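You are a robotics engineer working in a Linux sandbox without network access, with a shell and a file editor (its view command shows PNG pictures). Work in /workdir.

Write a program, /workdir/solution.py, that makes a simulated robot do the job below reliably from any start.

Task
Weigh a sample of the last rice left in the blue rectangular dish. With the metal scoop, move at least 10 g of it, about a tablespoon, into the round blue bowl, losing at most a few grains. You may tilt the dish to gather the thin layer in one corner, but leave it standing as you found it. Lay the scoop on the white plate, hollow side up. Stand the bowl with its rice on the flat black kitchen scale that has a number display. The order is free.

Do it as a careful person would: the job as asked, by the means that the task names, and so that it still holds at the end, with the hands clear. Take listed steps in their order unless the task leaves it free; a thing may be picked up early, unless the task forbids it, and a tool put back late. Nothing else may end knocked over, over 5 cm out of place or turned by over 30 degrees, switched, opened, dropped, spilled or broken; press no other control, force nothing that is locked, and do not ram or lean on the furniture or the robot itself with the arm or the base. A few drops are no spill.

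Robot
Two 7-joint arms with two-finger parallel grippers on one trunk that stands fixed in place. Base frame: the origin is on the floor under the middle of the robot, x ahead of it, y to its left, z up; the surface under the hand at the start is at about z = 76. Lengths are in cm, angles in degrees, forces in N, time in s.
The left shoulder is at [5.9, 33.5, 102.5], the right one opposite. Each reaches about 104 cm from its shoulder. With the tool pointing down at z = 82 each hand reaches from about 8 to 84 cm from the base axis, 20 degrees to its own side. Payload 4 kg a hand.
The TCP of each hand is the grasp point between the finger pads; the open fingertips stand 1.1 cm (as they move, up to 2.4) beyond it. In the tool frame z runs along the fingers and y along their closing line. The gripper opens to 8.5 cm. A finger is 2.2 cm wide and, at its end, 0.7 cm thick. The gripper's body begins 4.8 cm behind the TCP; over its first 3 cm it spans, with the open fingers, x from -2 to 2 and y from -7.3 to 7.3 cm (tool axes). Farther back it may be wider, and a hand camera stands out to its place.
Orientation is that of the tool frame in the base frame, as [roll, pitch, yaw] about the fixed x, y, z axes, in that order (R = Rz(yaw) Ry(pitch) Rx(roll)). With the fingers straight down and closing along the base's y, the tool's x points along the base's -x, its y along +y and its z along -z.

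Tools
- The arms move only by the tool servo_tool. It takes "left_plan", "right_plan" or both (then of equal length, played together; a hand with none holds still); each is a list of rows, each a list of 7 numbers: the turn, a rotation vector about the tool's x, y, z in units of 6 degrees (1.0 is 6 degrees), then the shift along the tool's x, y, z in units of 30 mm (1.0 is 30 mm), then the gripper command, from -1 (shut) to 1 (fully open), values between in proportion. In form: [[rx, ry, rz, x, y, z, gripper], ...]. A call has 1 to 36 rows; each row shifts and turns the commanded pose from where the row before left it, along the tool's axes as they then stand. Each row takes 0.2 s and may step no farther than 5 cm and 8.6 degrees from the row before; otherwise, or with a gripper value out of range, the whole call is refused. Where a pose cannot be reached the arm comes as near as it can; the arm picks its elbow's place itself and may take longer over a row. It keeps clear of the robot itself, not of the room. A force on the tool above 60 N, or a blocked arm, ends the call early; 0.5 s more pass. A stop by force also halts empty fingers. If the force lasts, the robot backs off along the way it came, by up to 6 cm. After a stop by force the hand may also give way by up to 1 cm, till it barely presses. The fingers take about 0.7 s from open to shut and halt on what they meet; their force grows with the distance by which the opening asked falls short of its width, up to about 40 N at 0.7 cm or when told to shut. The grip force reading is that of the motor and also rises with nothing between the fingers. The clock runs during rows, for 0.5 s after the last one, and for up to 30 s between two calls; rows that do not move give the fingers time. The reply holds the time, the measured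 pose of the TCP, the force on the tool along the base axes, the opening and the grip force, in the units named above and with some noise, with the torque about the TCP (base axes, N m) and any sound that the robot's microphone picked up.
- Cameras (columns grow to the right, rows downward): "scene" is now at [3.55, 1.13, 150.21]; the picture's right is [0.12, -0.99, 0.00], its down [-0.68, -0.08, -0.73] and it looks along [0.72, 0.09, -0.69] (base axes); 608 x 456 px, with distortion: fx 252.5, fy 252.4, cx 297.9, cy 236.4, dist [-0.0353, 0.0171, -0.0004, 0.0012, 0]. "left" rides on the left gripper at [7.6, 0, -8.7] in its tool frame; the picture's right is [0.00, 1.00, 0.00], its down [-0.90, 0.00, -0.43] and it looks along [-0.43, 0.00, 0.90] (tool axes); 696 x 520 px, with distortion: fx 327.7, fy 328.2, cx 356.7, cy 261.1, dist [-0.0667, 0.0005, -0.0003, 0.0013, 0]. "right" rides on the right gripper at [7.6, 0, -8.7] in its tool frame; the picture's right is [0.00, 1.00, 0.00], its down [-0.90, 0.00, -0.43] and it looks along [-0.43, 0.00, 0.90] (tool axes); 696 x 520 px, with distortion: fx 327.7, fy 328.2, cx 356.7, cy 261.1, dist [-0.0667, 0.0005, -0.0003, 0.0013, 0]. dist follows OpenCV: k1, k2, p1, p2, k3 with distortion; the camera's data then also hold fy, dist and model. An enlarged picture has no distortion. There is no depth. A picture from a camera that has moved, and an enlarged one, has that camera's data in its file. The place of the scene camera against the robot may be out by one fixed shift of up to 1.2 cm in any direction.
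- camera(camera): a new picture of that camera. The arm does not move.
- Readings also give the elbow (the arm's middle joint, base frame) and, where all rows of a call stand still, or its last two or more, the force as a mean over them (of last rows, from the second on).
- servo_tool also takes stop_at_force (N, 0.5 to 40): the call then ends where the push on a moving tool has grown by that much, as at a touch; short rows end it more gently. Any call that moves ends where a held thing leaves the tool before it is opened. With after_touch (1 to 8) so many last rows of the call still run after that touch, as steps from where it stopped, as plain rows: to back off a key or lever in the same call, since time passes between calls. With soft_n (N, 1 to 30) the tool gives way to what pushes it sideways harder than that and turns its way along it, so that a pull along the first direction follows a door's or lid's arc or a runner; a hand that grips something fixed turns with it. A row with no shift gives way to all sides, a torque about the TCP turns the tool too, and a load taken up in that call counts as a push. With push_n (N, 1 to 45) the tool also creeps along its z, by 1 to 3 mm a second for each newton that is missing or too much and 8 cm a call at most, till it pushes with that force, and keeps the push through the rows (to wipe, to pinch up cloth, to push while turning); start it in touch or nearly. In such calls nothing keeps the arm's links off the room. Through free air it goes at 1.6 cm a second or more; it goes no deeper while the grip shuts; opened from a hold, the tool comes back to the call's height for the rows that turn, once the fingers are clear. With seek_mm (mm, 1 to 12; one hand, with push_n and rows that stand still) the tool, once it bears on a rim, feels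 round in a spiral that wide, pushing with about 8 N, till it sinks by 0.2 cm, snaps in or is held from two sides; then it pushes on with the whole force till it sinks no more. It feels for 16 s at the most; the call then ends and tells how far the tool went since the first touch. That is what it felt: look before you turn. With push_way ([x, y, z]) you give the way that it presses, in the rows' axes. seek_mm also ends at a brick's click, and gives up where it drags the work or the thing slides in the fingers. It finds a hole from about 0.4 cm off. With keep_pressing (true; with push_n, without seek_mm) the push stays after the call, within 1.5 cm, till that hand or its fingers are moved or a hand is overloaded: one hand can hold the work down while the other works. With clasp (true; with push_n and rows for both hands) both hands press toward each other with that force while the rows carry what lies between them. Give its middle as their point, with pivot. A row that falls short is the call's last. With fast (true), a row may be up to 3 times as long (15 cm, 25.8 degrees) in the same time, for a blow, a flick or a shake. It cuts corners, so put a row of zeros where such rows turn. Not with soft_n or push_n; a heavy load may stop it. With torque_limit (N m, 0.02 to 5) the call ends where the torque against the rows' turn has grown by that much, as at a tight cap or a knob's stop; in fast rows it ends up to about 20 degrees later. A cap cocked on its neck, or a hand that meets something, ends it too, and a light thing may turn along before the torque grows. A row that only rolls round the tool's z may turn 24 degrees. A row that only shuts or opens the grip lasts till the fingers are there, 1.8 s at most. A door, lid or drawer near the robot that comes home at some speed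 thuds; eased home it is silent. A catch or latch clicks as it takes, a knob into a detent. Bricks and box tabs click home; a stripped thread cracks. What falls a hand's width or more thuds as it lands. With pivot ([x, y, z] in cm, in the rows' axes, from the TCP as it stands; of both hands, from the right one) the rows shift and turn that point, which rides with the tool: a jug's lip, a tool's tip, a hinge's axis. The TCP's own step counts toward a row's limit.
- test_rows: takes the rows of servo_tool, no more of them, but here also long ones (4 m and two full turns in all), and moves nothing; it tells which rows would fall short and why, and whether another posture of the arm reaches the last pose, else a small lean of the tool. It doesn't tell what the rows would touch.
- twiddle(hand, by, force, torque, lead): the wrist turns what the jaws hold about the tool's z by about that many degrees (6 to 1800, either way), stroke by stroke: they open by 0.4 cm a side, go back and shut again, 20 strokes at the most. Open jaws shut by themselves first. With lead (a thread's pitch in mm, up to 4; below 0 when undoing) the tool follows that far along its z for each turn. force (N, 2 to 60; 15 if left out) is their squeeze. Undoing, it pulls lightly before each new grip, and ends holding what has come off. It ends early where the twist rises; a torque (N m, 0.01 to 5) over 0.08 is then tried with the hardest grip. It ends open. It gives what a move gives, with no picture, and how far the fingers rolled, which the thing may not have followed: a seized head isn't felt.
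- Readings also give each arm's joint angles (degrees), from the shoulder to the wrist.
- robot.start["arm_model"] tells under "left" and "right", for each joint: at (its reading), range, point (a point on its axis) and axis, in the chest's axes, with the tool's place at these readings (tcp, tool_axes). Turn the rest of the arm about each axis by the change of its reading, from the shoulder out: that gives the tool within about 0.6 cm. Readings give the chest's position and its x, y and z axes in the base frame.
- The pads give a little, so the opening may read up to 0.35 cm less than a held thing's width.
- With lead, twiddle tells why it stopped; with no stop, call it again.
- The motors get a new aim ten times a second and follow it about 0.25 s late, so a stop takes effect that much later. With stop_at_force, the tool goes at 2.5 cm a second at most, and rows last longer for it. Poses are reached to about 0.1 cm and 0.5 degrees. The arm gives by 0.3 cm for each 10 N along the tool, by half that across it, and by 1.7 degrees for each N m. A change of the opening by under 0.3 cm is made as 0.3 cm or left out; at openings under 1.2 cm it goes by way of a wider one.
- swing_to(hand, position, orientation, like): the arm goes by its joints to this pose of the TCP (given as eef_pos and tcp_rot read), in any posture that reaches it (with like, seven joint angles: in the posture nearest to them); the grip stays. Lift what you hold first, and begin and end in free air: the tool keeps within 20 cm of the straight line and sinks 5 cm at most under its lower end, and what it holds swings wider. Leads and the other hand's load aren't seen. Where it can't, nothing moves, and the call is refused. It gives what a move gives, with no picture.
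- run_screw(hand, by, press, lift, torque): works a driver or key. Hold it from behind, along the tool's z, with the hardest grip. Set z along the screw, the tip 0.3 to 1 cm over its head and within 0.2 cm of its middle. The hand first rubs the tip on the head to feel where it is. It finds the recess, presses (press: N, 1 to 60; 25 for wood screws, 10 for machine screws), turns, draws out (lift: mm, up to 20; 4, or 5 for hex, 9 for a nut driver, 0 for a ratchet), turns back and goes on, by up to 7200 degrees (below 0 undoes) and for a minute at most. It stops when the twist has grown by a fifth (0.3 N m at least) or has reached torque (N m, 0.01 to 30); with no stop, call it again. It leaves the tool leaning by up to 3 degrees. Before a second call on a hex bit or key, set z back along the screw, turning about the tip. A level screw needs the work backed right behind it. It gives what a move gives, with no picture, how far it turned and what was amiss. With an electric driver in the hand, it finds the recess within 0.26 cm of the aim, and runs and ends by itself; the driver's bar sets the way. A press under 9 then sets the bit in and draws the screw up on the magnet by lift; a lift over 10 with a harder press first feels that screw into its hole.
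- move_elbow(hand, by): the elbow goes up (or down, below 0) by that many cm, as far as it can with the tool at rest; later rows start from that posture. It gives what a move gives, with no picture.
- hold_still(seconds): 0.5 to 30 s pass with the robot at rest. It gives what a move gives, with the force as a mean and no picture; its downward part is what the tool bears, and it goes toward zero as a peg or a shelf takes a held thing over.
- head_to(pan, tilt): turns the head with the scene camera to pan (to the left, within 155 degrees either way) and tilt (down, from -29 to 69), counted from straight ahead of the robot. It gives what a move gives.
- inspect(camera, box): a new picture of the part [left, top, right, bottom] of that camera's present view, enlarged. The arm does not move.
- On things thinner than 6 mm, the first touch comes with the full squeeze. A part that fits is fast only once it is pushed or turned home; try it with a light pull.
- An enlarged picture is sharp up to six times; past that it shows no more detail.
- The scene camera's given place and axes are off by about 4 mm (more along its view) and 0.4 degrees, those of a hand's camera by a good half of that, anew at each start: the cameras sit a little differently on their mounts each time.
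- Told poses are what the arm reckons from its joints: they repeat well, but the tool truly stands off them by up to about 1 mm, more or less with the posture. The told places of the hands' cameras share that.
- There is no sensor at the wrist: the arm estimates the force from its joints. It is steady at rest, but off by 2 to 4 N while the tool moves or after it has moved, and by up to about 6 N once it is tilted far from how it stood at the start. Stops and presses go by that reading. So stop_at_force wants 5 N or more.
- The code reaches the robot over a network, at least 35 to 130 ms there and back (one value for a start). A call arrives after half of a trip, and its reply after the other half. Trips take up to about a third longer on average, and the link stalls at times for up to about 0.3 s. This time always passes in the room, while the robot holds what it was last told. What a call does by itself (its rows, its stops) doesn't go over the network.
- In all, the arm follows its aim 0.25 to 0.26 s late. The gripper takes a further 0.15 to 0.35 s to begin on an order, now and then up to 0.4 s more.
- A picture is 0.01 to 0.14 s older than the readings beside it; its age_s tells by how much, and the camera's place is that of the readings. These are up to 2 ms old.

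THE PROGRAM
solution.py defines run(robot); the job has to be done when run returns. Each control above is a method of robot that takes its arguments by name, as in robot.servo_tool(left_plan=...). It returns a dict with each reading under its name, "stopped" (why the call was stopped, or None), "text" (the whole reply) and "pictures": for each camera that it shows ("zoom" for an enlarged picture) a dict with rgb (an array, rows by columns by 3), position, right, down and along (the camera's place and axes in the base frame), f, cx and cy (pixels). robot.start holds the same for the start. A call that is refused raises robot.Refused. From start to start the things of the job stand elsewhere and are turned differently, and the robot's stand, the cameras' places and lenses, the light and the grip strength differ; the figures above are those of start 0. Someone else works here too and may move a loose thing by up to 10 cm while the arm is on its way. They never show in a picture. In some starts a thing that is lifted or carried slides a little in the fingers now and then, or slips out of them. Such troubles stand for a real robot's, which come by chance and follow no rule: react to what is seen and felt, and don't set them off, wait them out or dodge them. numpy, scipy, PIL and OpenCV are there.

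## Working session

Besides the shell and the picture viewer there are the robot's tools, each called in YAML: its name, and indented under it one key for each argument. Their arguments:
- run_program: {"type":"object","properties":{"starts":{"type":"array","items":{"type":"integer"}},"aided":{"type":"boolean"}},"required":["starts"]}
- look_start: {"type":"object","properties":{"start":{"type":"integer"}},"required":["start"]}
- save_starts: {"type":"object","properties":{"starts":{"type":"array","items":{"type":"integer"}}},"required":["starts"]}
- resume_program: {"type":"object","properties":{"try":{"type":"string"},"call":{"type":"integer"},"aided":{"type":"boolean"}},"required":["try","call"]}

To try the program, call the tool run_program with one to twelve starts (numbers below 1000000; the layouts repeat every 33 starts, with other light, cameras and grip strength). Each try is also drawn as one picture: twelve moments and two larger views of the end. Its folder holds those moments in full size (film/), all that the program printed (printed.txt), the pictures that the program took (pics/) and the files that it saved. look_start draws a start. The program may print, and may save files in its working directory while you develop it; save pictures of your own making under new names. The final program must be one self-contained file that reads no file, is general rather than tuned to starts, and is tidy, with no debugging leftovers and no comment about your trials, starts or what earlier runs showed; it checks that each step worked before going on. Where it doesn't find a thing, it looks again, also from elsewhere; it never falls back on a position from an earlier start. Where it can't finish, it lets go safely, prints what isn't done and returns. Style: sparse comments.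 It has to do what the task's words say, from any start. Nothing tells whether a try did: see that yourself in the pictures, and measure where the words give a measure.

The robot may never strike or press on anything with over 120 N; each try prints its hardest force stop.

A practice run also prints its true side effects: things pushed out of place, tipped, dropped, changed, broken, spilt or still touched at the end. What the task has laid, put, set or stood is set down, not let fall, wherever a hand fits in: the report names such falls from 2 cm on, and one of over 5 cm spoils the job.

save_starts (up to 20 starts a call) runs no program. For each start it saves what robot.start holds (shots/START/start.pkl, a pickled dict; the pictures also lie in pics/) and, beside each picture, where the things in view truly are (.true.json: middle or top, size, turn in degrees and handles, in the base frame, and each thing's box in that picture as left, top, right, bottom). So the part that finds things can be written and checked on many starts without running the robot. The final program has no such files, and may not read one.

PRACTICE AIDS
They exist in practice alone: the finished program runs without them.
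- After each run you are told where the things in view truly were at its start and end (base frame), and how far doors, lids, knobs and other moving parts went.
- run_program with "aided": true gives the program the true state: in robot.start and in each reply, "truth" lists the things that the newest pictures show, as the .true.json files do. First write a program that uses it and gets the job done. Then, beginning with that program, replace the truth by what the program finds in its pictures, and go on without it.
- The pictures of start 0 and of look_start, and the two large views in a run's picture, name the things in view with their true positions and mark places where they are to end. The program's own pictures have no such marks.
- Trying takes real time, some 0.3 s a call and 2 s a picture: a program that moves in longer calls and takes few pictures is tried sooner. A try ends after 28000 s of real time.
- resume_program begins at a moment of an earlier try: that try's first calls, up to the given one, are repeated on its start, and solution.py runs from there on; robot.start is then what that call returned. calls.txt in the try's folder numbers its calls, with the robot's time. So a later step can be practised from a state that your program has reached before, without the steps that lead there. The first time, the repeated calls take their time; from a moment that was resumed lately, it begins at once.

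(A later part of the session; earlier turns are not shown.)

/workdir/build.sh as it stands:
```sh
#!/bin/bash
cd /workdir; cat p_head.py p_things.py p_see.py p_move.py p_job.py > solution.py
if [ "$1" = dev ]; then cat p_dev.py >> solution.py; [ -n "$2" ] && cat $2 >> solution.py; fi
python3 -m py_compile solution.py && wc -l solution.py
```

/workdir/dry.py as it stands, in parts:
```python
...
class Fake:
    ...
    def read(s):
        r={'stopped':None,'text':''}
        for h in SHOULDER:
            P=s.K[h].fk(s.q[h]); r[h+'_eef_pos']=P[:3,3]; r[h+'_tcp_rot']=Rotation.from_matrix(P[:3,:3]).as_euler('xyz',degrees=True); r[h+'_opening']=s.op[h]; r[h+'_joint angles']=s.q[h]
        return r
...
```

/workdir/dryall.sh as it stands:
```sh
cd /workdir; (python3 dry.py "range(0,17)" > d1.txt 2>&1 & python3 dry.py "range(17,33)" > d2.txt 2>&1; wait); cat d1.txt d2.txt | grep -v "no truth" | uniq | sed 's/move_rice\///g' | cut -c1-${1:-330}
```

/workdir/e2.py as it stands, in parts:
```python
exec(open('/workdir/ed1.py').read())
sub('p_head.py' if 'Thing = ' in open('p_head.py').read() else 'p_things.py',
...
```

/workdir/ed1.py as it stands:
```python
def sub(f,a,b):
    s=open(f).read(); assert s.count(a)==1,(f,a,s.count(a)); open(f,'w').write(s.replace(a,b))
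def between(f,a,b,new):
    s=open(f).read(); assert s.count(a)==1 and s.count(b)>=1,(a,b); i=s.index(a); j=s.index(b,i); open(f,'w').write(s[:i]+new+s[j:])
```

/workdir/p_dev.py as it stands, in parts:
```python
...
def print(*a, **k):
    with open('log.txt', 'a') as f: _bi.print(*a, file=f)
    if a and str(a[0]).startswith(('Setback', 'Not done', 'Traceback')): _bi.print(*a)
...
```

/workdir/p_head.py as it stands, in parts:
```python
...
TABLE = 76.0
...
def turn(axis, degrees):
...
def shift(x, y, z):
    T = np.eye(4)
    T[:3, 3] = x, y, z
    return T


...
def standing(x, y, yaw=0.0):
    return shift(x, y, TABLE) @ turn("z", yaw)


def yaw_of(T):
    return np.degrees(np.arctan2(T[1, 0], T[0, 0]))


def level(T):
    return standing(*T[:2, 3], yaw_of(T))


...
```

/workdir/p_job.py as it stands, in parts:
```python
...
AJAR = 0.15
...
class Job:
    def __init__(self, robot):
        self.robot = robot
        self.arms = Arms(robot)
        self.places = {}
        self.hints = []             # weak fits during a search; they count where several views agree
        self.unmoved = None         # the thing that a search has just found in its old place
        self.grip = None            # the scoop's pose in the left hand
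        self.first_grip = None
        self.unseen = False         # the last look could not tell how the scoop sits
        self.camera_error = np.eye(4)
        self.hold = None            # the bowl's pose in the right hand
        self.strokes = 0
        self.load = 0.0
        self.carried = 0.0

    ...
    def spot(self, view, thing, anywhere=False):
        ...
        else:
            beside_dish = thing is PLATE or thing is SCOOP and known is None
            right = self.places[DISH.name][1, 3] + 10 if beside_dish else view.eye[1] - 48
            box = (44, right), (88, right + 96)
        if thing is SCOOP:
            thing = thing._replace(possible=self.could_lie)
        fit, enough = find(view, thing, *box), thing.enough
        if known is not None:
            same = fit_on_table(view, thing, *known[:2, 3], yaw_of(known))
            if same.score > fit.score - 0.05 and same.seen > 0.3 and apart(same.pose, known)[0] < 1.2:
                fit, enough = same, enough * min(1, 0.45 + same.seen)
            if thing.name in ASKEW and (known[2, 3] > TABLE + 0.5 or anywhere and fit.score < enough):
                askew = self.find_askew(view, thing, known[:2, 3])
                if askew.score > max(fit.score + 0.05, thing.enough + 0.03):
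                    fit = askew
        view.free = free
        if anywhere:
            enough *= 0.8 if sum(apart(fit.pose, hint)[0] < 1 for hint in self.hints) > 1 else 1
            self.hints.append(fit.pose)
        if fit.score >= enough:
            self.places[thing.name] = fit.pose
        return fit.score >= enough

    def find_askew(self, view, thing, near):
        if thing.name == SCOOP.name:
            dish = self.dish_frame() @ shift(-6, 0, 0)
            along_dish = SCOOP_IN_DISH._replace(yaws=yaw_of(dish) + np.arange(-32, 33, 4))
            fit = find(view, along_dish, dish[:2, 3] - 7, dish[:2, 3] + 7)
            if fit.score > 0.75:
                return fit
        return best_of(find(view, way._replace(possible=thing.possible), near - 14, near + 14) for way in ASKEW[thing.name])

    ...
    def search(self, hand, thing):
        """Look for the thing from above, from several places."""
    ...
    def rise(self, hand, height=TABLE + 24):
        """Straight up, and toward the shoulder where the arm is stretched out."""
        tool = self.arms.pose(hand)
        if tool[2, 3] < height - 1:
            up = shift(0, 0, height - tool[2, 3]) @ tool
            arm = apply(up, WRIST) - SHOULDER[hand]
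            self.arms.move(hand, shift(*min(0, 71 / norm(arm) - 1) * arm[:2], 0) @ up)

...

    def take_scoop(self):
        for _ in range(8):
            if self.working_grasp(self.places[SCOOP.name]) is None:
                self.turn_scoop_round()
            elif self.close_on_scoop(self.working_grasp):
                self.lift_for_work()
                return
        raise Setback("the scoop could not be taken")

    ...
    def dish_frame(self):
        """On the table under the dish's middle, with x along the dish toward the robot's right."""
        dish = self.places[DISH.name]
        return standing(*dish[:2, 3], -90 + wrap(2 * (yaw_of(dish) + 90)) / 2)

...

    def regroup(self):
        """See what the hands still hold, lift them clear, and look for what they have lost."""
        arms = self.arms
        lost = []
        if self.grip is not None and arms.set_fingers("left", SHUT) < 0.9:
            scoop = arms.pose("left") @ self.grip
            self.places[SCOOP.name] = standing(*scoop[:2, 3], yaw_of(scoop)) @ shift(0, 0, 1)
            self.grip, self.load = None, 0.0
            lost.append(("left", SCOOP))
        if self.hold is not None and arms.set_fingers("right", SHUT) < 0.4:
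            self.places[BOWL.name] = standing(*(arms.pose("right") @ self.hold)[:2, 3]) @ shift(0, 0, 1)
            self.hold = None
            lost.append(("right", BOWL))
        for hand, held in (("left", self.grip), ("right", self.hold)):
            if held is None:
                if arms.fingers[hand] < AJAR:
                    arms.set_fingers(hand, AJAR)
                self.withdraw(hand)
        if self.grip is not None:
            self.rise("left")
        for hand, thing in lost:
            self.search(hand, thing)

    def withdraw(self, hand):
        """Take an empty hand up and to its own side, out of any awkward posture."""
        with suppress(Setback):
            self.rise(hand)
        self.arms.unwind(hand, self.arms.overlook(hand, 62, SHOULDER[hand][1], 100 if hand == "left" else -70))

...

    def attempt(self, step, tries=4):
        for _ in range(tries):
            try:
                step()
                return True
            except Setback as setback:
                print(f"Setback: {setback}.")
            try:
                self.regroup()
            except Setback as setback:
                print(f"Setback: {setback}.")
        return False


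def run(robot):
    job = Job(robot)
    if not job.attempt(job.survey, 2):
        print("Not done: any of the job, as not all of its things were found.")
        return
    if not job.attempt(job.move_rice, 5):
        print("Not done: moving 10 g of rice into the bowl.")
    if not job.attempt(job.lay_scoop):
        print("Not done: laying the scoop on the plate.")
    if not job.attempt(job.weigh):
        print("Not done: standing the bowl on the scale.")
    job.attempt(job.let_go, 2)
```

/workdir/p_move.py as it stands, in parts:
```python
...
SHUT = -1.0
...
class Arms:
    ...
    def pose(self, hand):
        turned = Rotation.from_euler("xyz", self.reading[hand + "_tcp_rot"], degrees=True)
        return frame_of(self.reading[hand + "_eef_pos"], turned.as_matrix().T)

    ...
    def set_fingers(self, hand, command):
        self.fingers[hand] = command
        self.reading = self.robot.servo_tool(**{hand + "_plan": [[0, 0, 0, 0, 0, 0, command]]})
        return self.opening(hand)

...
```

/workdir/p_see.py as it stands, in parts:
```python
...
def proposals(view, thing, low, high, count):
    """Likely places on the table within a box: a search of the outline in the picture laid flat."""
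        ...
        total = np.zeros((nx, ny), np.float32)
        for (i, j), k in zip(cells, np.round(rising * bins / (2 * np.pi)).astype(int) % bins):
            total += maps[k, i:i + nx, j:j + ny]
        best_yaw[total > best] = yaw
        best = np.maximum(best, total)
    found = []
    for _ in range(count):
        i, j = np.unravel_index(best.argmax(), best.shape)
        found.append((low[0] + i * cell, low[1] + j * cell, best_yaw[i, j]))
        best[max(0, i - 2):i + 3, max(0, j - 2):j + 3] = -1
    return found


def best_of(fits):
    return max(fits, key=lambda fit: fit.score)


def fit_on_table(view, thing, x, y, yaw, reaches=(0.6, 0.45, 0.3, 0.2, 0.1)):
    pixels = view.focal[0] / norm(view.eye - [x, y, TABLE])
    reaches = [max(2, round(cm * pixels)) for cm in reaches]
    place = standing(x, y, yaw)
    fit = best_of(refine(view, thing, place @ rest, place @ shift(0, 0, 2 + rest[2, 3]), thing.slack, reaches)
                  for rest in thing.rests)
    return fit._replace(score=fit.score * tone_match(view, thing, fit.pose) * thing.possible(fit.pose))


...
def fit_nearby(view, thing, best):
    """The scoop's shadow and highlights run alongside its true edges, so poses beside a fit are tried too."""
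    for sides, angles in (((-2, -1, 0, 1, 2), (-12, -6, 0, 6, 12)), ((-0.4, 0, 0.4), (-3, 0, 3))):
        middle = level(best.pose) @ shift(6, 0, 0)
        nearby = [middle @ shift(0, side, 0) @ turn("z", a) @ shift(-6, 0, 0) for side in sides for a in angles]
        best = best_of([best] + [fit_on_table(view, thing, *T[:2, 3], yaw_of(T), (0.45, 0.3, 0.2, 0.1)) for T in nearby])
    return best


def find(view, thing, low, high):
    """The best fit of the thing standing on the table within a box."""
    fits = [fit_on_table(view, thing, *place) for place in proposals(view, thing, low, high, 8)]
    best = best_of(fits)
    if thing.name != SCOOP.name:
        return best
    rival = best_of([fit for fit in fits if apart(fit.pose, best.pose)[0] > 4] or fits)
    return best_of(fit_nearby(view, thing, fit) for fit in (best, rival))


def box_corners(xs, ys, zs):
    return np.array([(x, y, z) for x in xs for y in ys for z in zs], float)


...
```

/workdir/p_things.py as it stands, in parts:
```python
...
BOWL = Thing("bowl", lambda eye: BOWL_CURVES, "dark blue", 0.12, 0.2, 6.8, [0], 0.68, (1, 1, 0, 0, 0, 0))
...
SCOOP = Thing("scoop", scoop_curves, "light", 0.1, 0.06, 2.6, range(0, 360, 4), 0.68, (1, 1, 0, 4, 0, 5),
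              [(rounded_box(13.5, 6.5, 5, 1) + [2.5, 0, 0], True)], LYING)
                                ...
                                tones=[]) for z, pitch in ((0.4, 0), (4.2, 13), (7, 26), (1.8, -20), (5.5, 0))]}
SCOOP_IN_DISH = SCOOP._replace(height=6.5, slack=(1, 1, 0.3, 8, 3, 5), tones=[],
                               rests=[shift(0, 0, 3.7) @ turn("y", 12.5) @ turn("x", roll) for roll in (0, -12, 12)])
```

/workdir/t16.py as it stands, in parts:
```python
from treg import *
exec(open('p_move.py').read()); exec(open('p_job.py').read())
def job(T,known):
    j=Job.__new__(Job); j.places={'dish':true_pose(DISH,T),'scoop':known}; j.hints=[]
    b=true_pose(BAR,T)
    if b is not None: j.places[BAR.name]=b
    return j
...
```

```bash
cd /workdir && cat > e3.py <<'E'
exec(open('/workdir/ed1.py').read())
sub('p_see.py','found.append((low[0] + i * cell, low[1] + j * cell, best_yaw[i, j]))','found.append(standing(low[0] + i * cell, low[1] + j * cell, best_yaw[i, j]))')
sub('p_see.py','''def fit_on_table(view, thing, x, y, yaw, reaches=(0.6, 0.45, 0.3, 0.2, 0.1)):
    pixels = view.focal[0] / norm(view.eye - [x, y, TABLE])
    reaches = [max(2, round(cm * pixels)) for cm in reaches]
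    place = standing(x, y, yaw)
''','''def fit_on_table(view, thing, guess, reaches=(0.6, 0.45, 0.3, 0.2, 0.1)):
    place = level(guess)
    pixels = view.focal[0] / norm(view.eye - place[:3, 3])
    reaches = [max(2, round(cm * pixels)) for cm in reaches]
''')
sub('p_see.py','fit_on_table(view, thing, *T[:2, 3], yaw_of(T), (0.45, 0.3, 0.2, 0.1)) for T in nearby]','fit_on_table(view, thing, guess, (0.45, 0.3, 0.2, 0.1)) for guess in nearby]')
sub('p_see.py','fits = [fit_on_table(view, thing, *place) for place in proposals(view, thing, low, high, 8)]','fits = [fit_on_table(view, thing, guess) for guess in proposals(view, thing, low, high, 8)]')
sub('p_see.py','''def box_corners(xs, ys, zs):''','''def find_in_dish(view, dish):
    """Rice defeats the search above, so every way in which the scoop can lie along the dish is tried."""
    upright = SCOOP_IN_DISH._replace(rests=SCOOP_IN_DISH.rests[:1])
    fits = [fit_on_table(view, upright, dish @ shift(x, y, 0) @ turn("z", yaw), (0.9, 0.6, 0.3))
            for x in (-8, -6.2, -4.4) for y in np.linspace(-6, 6, 11) for yaw in range(-20, 21, 8)]
    fits.sort(key=lambda fit: -fit.score)
    return fit_nearby(view, SCOOP_IN_DISH, best_of(fit_on_table(view, SCOOP_IN_DISH, fit.pose) for fit in fits[:8]))


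def box_corners(xs, ys, zs):''')
sub('p_things.py','SCOOP._replace(height=6.5, slack=','SCOOP._replace(slack=')
sub('p_job.py','fit_on_table(view, thing, *known[:2, 3], yaw_of(known))','fit_on_table(view, thing, known)')
sub('p_job.py','anywhere and fit.score < enough):','anywhere and fit.score < enough + 0.05):')
sub('p_job.py','''            dish = self.dish_frame() @ shift(-6, 0, 0)
            along_dish = SCOOP_IN_DISH._replace(yaws=yaw_of(dish) + np.arange(-32, 33, 4))
            fit = find(view, along_dish, dish[:2, 3] - 7, dish[:2, 3] + 7)
            if fit.score > 0.75:
''','''            fit = find_in_dish(view, self.dish_frame())
            if fit.score > 0.76:
''')
sub('p_job.py','''            self.hints.append(fit.pose)
''','''            self.hints.append(fit.pose)
            if thing.name == SCOOP.name and fit.seen < 0.6:
                return False
''')
sub('p_job.py','''        self.strokes = 0
''','''        self.setbacks = 0
        self.strokes = 0
''')
sub('p_job.py','''    def take_scoop(self):
''','''    def take_scoop(self):
        if self.setbacks:
            self.search("left", SCOOP)
''')
between('p_job.py','    def regroup(self):','    def withdraw(self, hand):','''    def regroup(self):
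        """See what the hands still hold and lift them clear. What they have lost may lie askew under them."""
        arms = self.arms
        if self.grip is not None and arms.set_fingers("left", SHUT) < 0.9:
            self.places[SCOOP.name] = shift(0, 0, 1) @ level(arms.pose("left") @ self.grip)
            self.grip, self.load = None, 0.0
        if self.hold is not None and arms.set_fingers("right", SHUT) < 0.4:
            self.places[BOWL.name] = shift(0, 0, 1) @ level(arms.pose("right") @ self.hold)
            self.hold = None
        for hand, held in (("left", self.grip), ("right", self.hold)):
            if held is None:
                if arms.fingers[hand] < AJAR:
                    arms.set_fingers(hand, AJAR)
                self.withdraw(hand)
        if self.grip is not None:
            self.rise("left")

''')
sub('p_job.py','''                print(f"Setback: {setback}.")
            try:''','''                print(f"Setback: {setback}.")
                self.setbacks += 1
            try:''')
sub('p_job.py','def attempt(self, step, tries=4):','def attempt(self, step, tries):')
sub('p_job.py','job.attempt(job.move_rice, 5)','job.attempt(job.move_rice, 8)')
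sub('p_job.py','job.attempt(job.lay_scoop)','job.attempt(job.lay_scoop, 5)')
sub('p_job.py','job.attempt(job.weigh)','job.attempt(job.weigh, 5)')
E
python3 e3.py && ./build.sh && sed -i 's/d=j.dish_frame().*$/f=find_in_dish(v,j.dish_frame())/' t16.py && python3 t16.py
```

```text
1325 solution.py
022:111 39 True [-0.  -0.2  0.1] 2.4s
022:111 45 True [ 0.3 -0.1 -0. ] 2.4s
022:111 56 True [ 0.1  0.1 -0.1] 2.4s
022:111 65 True [0.5 0.6 0. ] 2.4s
022:18 57 True [-0.2 -0.6 -0. ] 2.1s
022:18 63 True [-0.4 -0.4  0.1] 2.1s
022:18 69 True [-0.5 -0.4  0. ] 2.2s
022:18 77 True [-0.4 -0.2  0. ] 2.2s
022:18 88 True [-0.  -0.3 -0. ] 2.0s
022:18 102 True [-0.2 -0.3  0.3] 2.3s
022:6 56 True [-0.  -0.4  0.1] 2.4s
022:6 62 True [ 0.1 -0.3  0. ] 2.4s
022:6 64 True [-0.2 -0.3  0.3] 2.6s
022:6 76 True [ 0.1 -0.4  0.2] 2.4s
022:6 85 True [ 0.2 -0.4  0.5] 2.3s
023:111 42 True [ 0.1  0.  -0.1] 2.3s
023:111 44 True [0.  0.1 0.1] 2.1s
023:111 89 True [-0.1 -0.  -0. ] 2.2s
023:111 91 True [-0.   0.1  0.1] 2.5s
023:122 92 True [-0.  -0.3 -0.1] 2.3s
023:122 94 True [-0.1 -0.4 -0. ] 2.4s
023:130 94 True [-0.1 -0.  -0.1] 2.3s
023:130 96 True [-0.1 -0.1 -0.1] 2.5s
023:18 105 True [-0.2 -0.5  0. ] 2.4s
023:18 107 False [ 1.   0.8 -2.1] 4.3s
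023:18 109 True [-0.3 -0.3 -0.1] 2.2s
023:6 75 True [ 0.1 -0.3 -0. ] 2.3s
023:6 77 True [-0.2 -0.   0.4] 2.5s
023:88 75 True [-0.3  0.  -0.1] 2.3s
023:88 77 True [-0.3 -0.1 -0.2] 2.4s
scoop on the table, flagged as lost
019:84 14 True [ 0.4 -0.1 -0. ] z 76.0 pitch -0 false in-dish 0.56
019:84 30 True [ 0.1 -0.9  0. ] z 76.0 pitch -0 false in-dish 0.44
019:90 24 True [-0.1 -0.7  0. ] z 76.0 pitch 0 false in-dish 0.13
021:122 14 True [ 0.7 -1.3 -0. ] z 76.0 pitch 0 false in-dish 0.49
021:122 56 True [ 0.8 -1.1 -0.7] z 76.0 pitch 0 false in-dish 0.00
021:88 12 True [ 0.  -0.7 -0. ] z 76.0 pitch -0 false in-dish 0.61
021:130 9 True [ 0.3 -0.1 -0. ] z 76.0 pitch 0 false in-dish 0.24
022:122 10 True [ 0.5 -0.8  0.1] z 76.0 pitch -0 false in-dish 0.61
022:18 10 True [-0.1  0.  -0. ] z 76.0 pitch 0 false in-dish 0.54
022:111 10 True [ 0.5 -0.6  0. ] z 76.0 pitch -0 false in-dish 0.40
022:6 10 True [ 0.4 -0.5 -0. ] z 76.0 pitch 0 false in-dish 0.40
020:99 46 True [ 0.7 -0.3 -0.8] z 76.0 pitch -0 false in-dish 0.00
020:122 36 True [16.6  5.6 -0.1] z 83.1 pitch 26 false in-dish 0.62
020:122 38 True [21.3 11.3 -6. ] z 76.0 pitch 0 false in-dish 0.65
```

```bash
cd /workdir && ./build.sh && grep -n "setbacks\|find_in_dish\|fit.seen" p_job.py p_see.py && bash dryall.sh 2>&1 | grep -v '^==' | grep -c 'Setback\|Not done\|Error'; sed -n 78,150p p_job.py
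```

```text
1325 solution.py
p_job.py:74:        self.setbacks = 0
p_job.py:113:            if thing.name == SCOOP.name and fit.seen < 0.6:
p_job.py:121:            fit = find_in_dish(view, self.dish_frame())
p_job.py:255:        if self.setbacks:
p_job.py:654:    # ---- setbacks
p_job.py:695:                self.setbacks += 1
p_see.py:194:def find_in_dish(view, dish):
0

    # ---- finding things

    def spot(self, view, thing, anywhere=False):
        """Update the thing's place from a view; False if it does not show there."""
        known = self.places.get(thing.name)
        free = view.free.copy()
        for other in {BOWL.name: (DISH,), SCALE.name: (DISH, BOWL)}.get(thing.name, ()):
            if other.name in self.places:
                view.hide(outline_block(other, self.places[other.name]), 2 * (thing is not BOWL))
        if thing is SCOOP and BAR.name in self.places:
            view.hide(apply(self.places[BAR.name], PRESS_SHAPE))
        if thing is PLATE:
            view.hide_glare()
        if known is not None and not anywhere:
            box = known[:2, 3] - 12, known[:2, 3] + 12
        else:
            beside_dish = thing is PLATE or thing is SCOOP and known is None
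            right = self.places[DISH.name][1, 3] + 10 if beside_dish else view.eye[1] - 48
            box = (44, right), (88, right + 96)
        if thing is SCOOP:
            thing = thing._replace(possible=self.could_lie)
        fit, enough = find(view, thing, *box), thing.enough
        if known is not None:
            same = fit_on_table(view, thing, known)
            if same.score > fit.score - 0.05 and same.seen > 0.3 and apart(same.pose, known)[0] < 1.2:
                fit, enough = same, enough * min(1, 0.45 + same.seen)
            if thing.name in ASKEW and (known[2, 3] > TABLE + 0.5 or anywhere and fit.score < enough + 0.05):
                askew = self.find_askew(view, thing, known[:2, 3])
                if askew.score > max(fit.score + 0.05, thing.enough + 0.03):
                    fit = askew
        view.free = free
        if anywhere:
            enough *= 0.8 if sum(apart(fit.pose, hint)[0] < 1 for hint in self.hints) > 1 else 1
            self.hints.append(fit.pose)
            if thing.name == SCOOP.name and fit.seen < 0.6:
                return False
        if fit.score >= enough:
            self.places[thing.name] = fit.pose
        return fit.score >= enough

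    def find_askew(self, view, thing, near):
        if thing.name == SCOOP.name:
            fit = find_in_dish(view, self.dish_frame())
            if fit.score > 0.76:
                return fit
        return best_of(find(view, way._replace(possible=thing.possible), near - 14, near + 14) for way in ASKEW[thing.name])

    def could_lie(self, scoop):
        """False where the scoop would be off the table's front or would pass through the dish's wall."""
        dish = self.places[DISH.name]
        keel = apply(scoop, np.vstack([HANDLE_AXIS, np.linspace(0, 1, 14)[:, None] * LIP]))
        gaps = gap_to_box(dish, (9.5, 8), keel[keel[:, 2] < TABLE + 4.5])
        return apply(scoop, (3, 0, 0))[0] > dish[0, 3] - 10 and not (any(gaps < -1) and any(gaps > 1))

    def search(self, hand, thing):
        """Look for the thing from above, from several places."""
        known = self.places.get(thing.name)
        x, y = (62, SHOULDER[hand][1]) if known is None else known[:2, 3]
        self.hints = []
        for dx, dy in ((0, 0), (0, 16), (0, -16), (9, 0), (-7, 0)):
            view = self.view_from_above(hand, x + dx, y + dy)
            if self.spot(view, thing, anywhere=True):
                return view
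        raise Setback(f"the {thing.name} was not found")

    def in_sight(self, hand, view, thing):
        """Follow the thing in a close view; False if the hand had to go and search for it."""
        before, trusted = self.places[thing.name], self.unmoved is thing
        self.unmoved = None
        if self.spot(view, thing) or trusted:
            return True
        self.search(hand, thing)
```

```bash
cd /workdir && mkdir -p bak024 && cp p_*.py bak024/ && ./build.sh dev && cat summ.py ends.py
```

```text
1393 solution.py
import sys,glob,re
for d in sorted(glob.glob('/workdir/runs/%s_*'%sys.argv[1]),key=lambda d:int(d.split('start')[-1])):
    L=open(d+'/log.txt').read().splitlines(); out=[]; n=0
    held=[float(l.split()[1]) for l in L if l.startswith('    held ')]
    gr=[l.split()[1] for l in L if l.startswith('    grain') and float(l.split()[1])>1.5]
    for i,l in enumerate(L):
        m=re.match(r'#(\d+) ',l)
        if m: n=m[1]
        if re.match(r'    spot .* False',l): out.append('#%s %s/%s'%(n,l.split()[1],re.search(r'\d\.\d\d',L[i-1])[0]))
        if 'Setback' in l or 'REFUSED' in l or 'Traceback' in l: out.append('#%s %s'%(n,l[:60]))
        m=re.search(r' F \[(.*?)\]',l)
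        if m and max(abs(float(v)) for v in m[1].split(','))>8: out.append('#%s F %s'%(n,m[1]))
        m=re.match(r'    held \S+ \[(.*?)\] \[(.*?)\]',l)
        if m and (max(abs(float(v)) for v in m[1].split())>0.6 or max(abs(float(v)) for v in m[2].split())>6): out.append('#%s slip %s | %s'%(n,' '.join(m[1].split()),' '.join(m[2].split())))
        if 'heard' in l or 'sound' in l: out.append('#%s SOUND'%n)
    print(d.split('/')[-1],'held min',min(held or [0]),'grain',' '.join(gr),'\n     ','; '.join(out))
import sys,glob,cv2,numpy as np
# usage: ends.py RUN [starts] : the two large end views of each try
fs=sorted(glob.glob('/workdir/runs/%s_*/film.png'%sys.argv[1]))
if len(sys.argv)>2: fs=[f for f in fs if f.split('start')[-1].split('/')[0] in sys.argv[2:]]
ims=[]
for f in fs:
    im=cv2.imread(f)[600:]; im=np.hstack([im[40:300,53:587],im[0:260,760:1126]]).copy()
    cv2.putText(im,f.split('/')[-2],(5,22),0,0.7,(0,0,255),2); ims.append(im)
if len(ims)%2: ims.append(ims[0]*0)
cv2.imwrite('/workdir/v/a.png',np.vstack([np.hstack(ims[i:i+2]) for i in range(0,len(ims),2)]))
```

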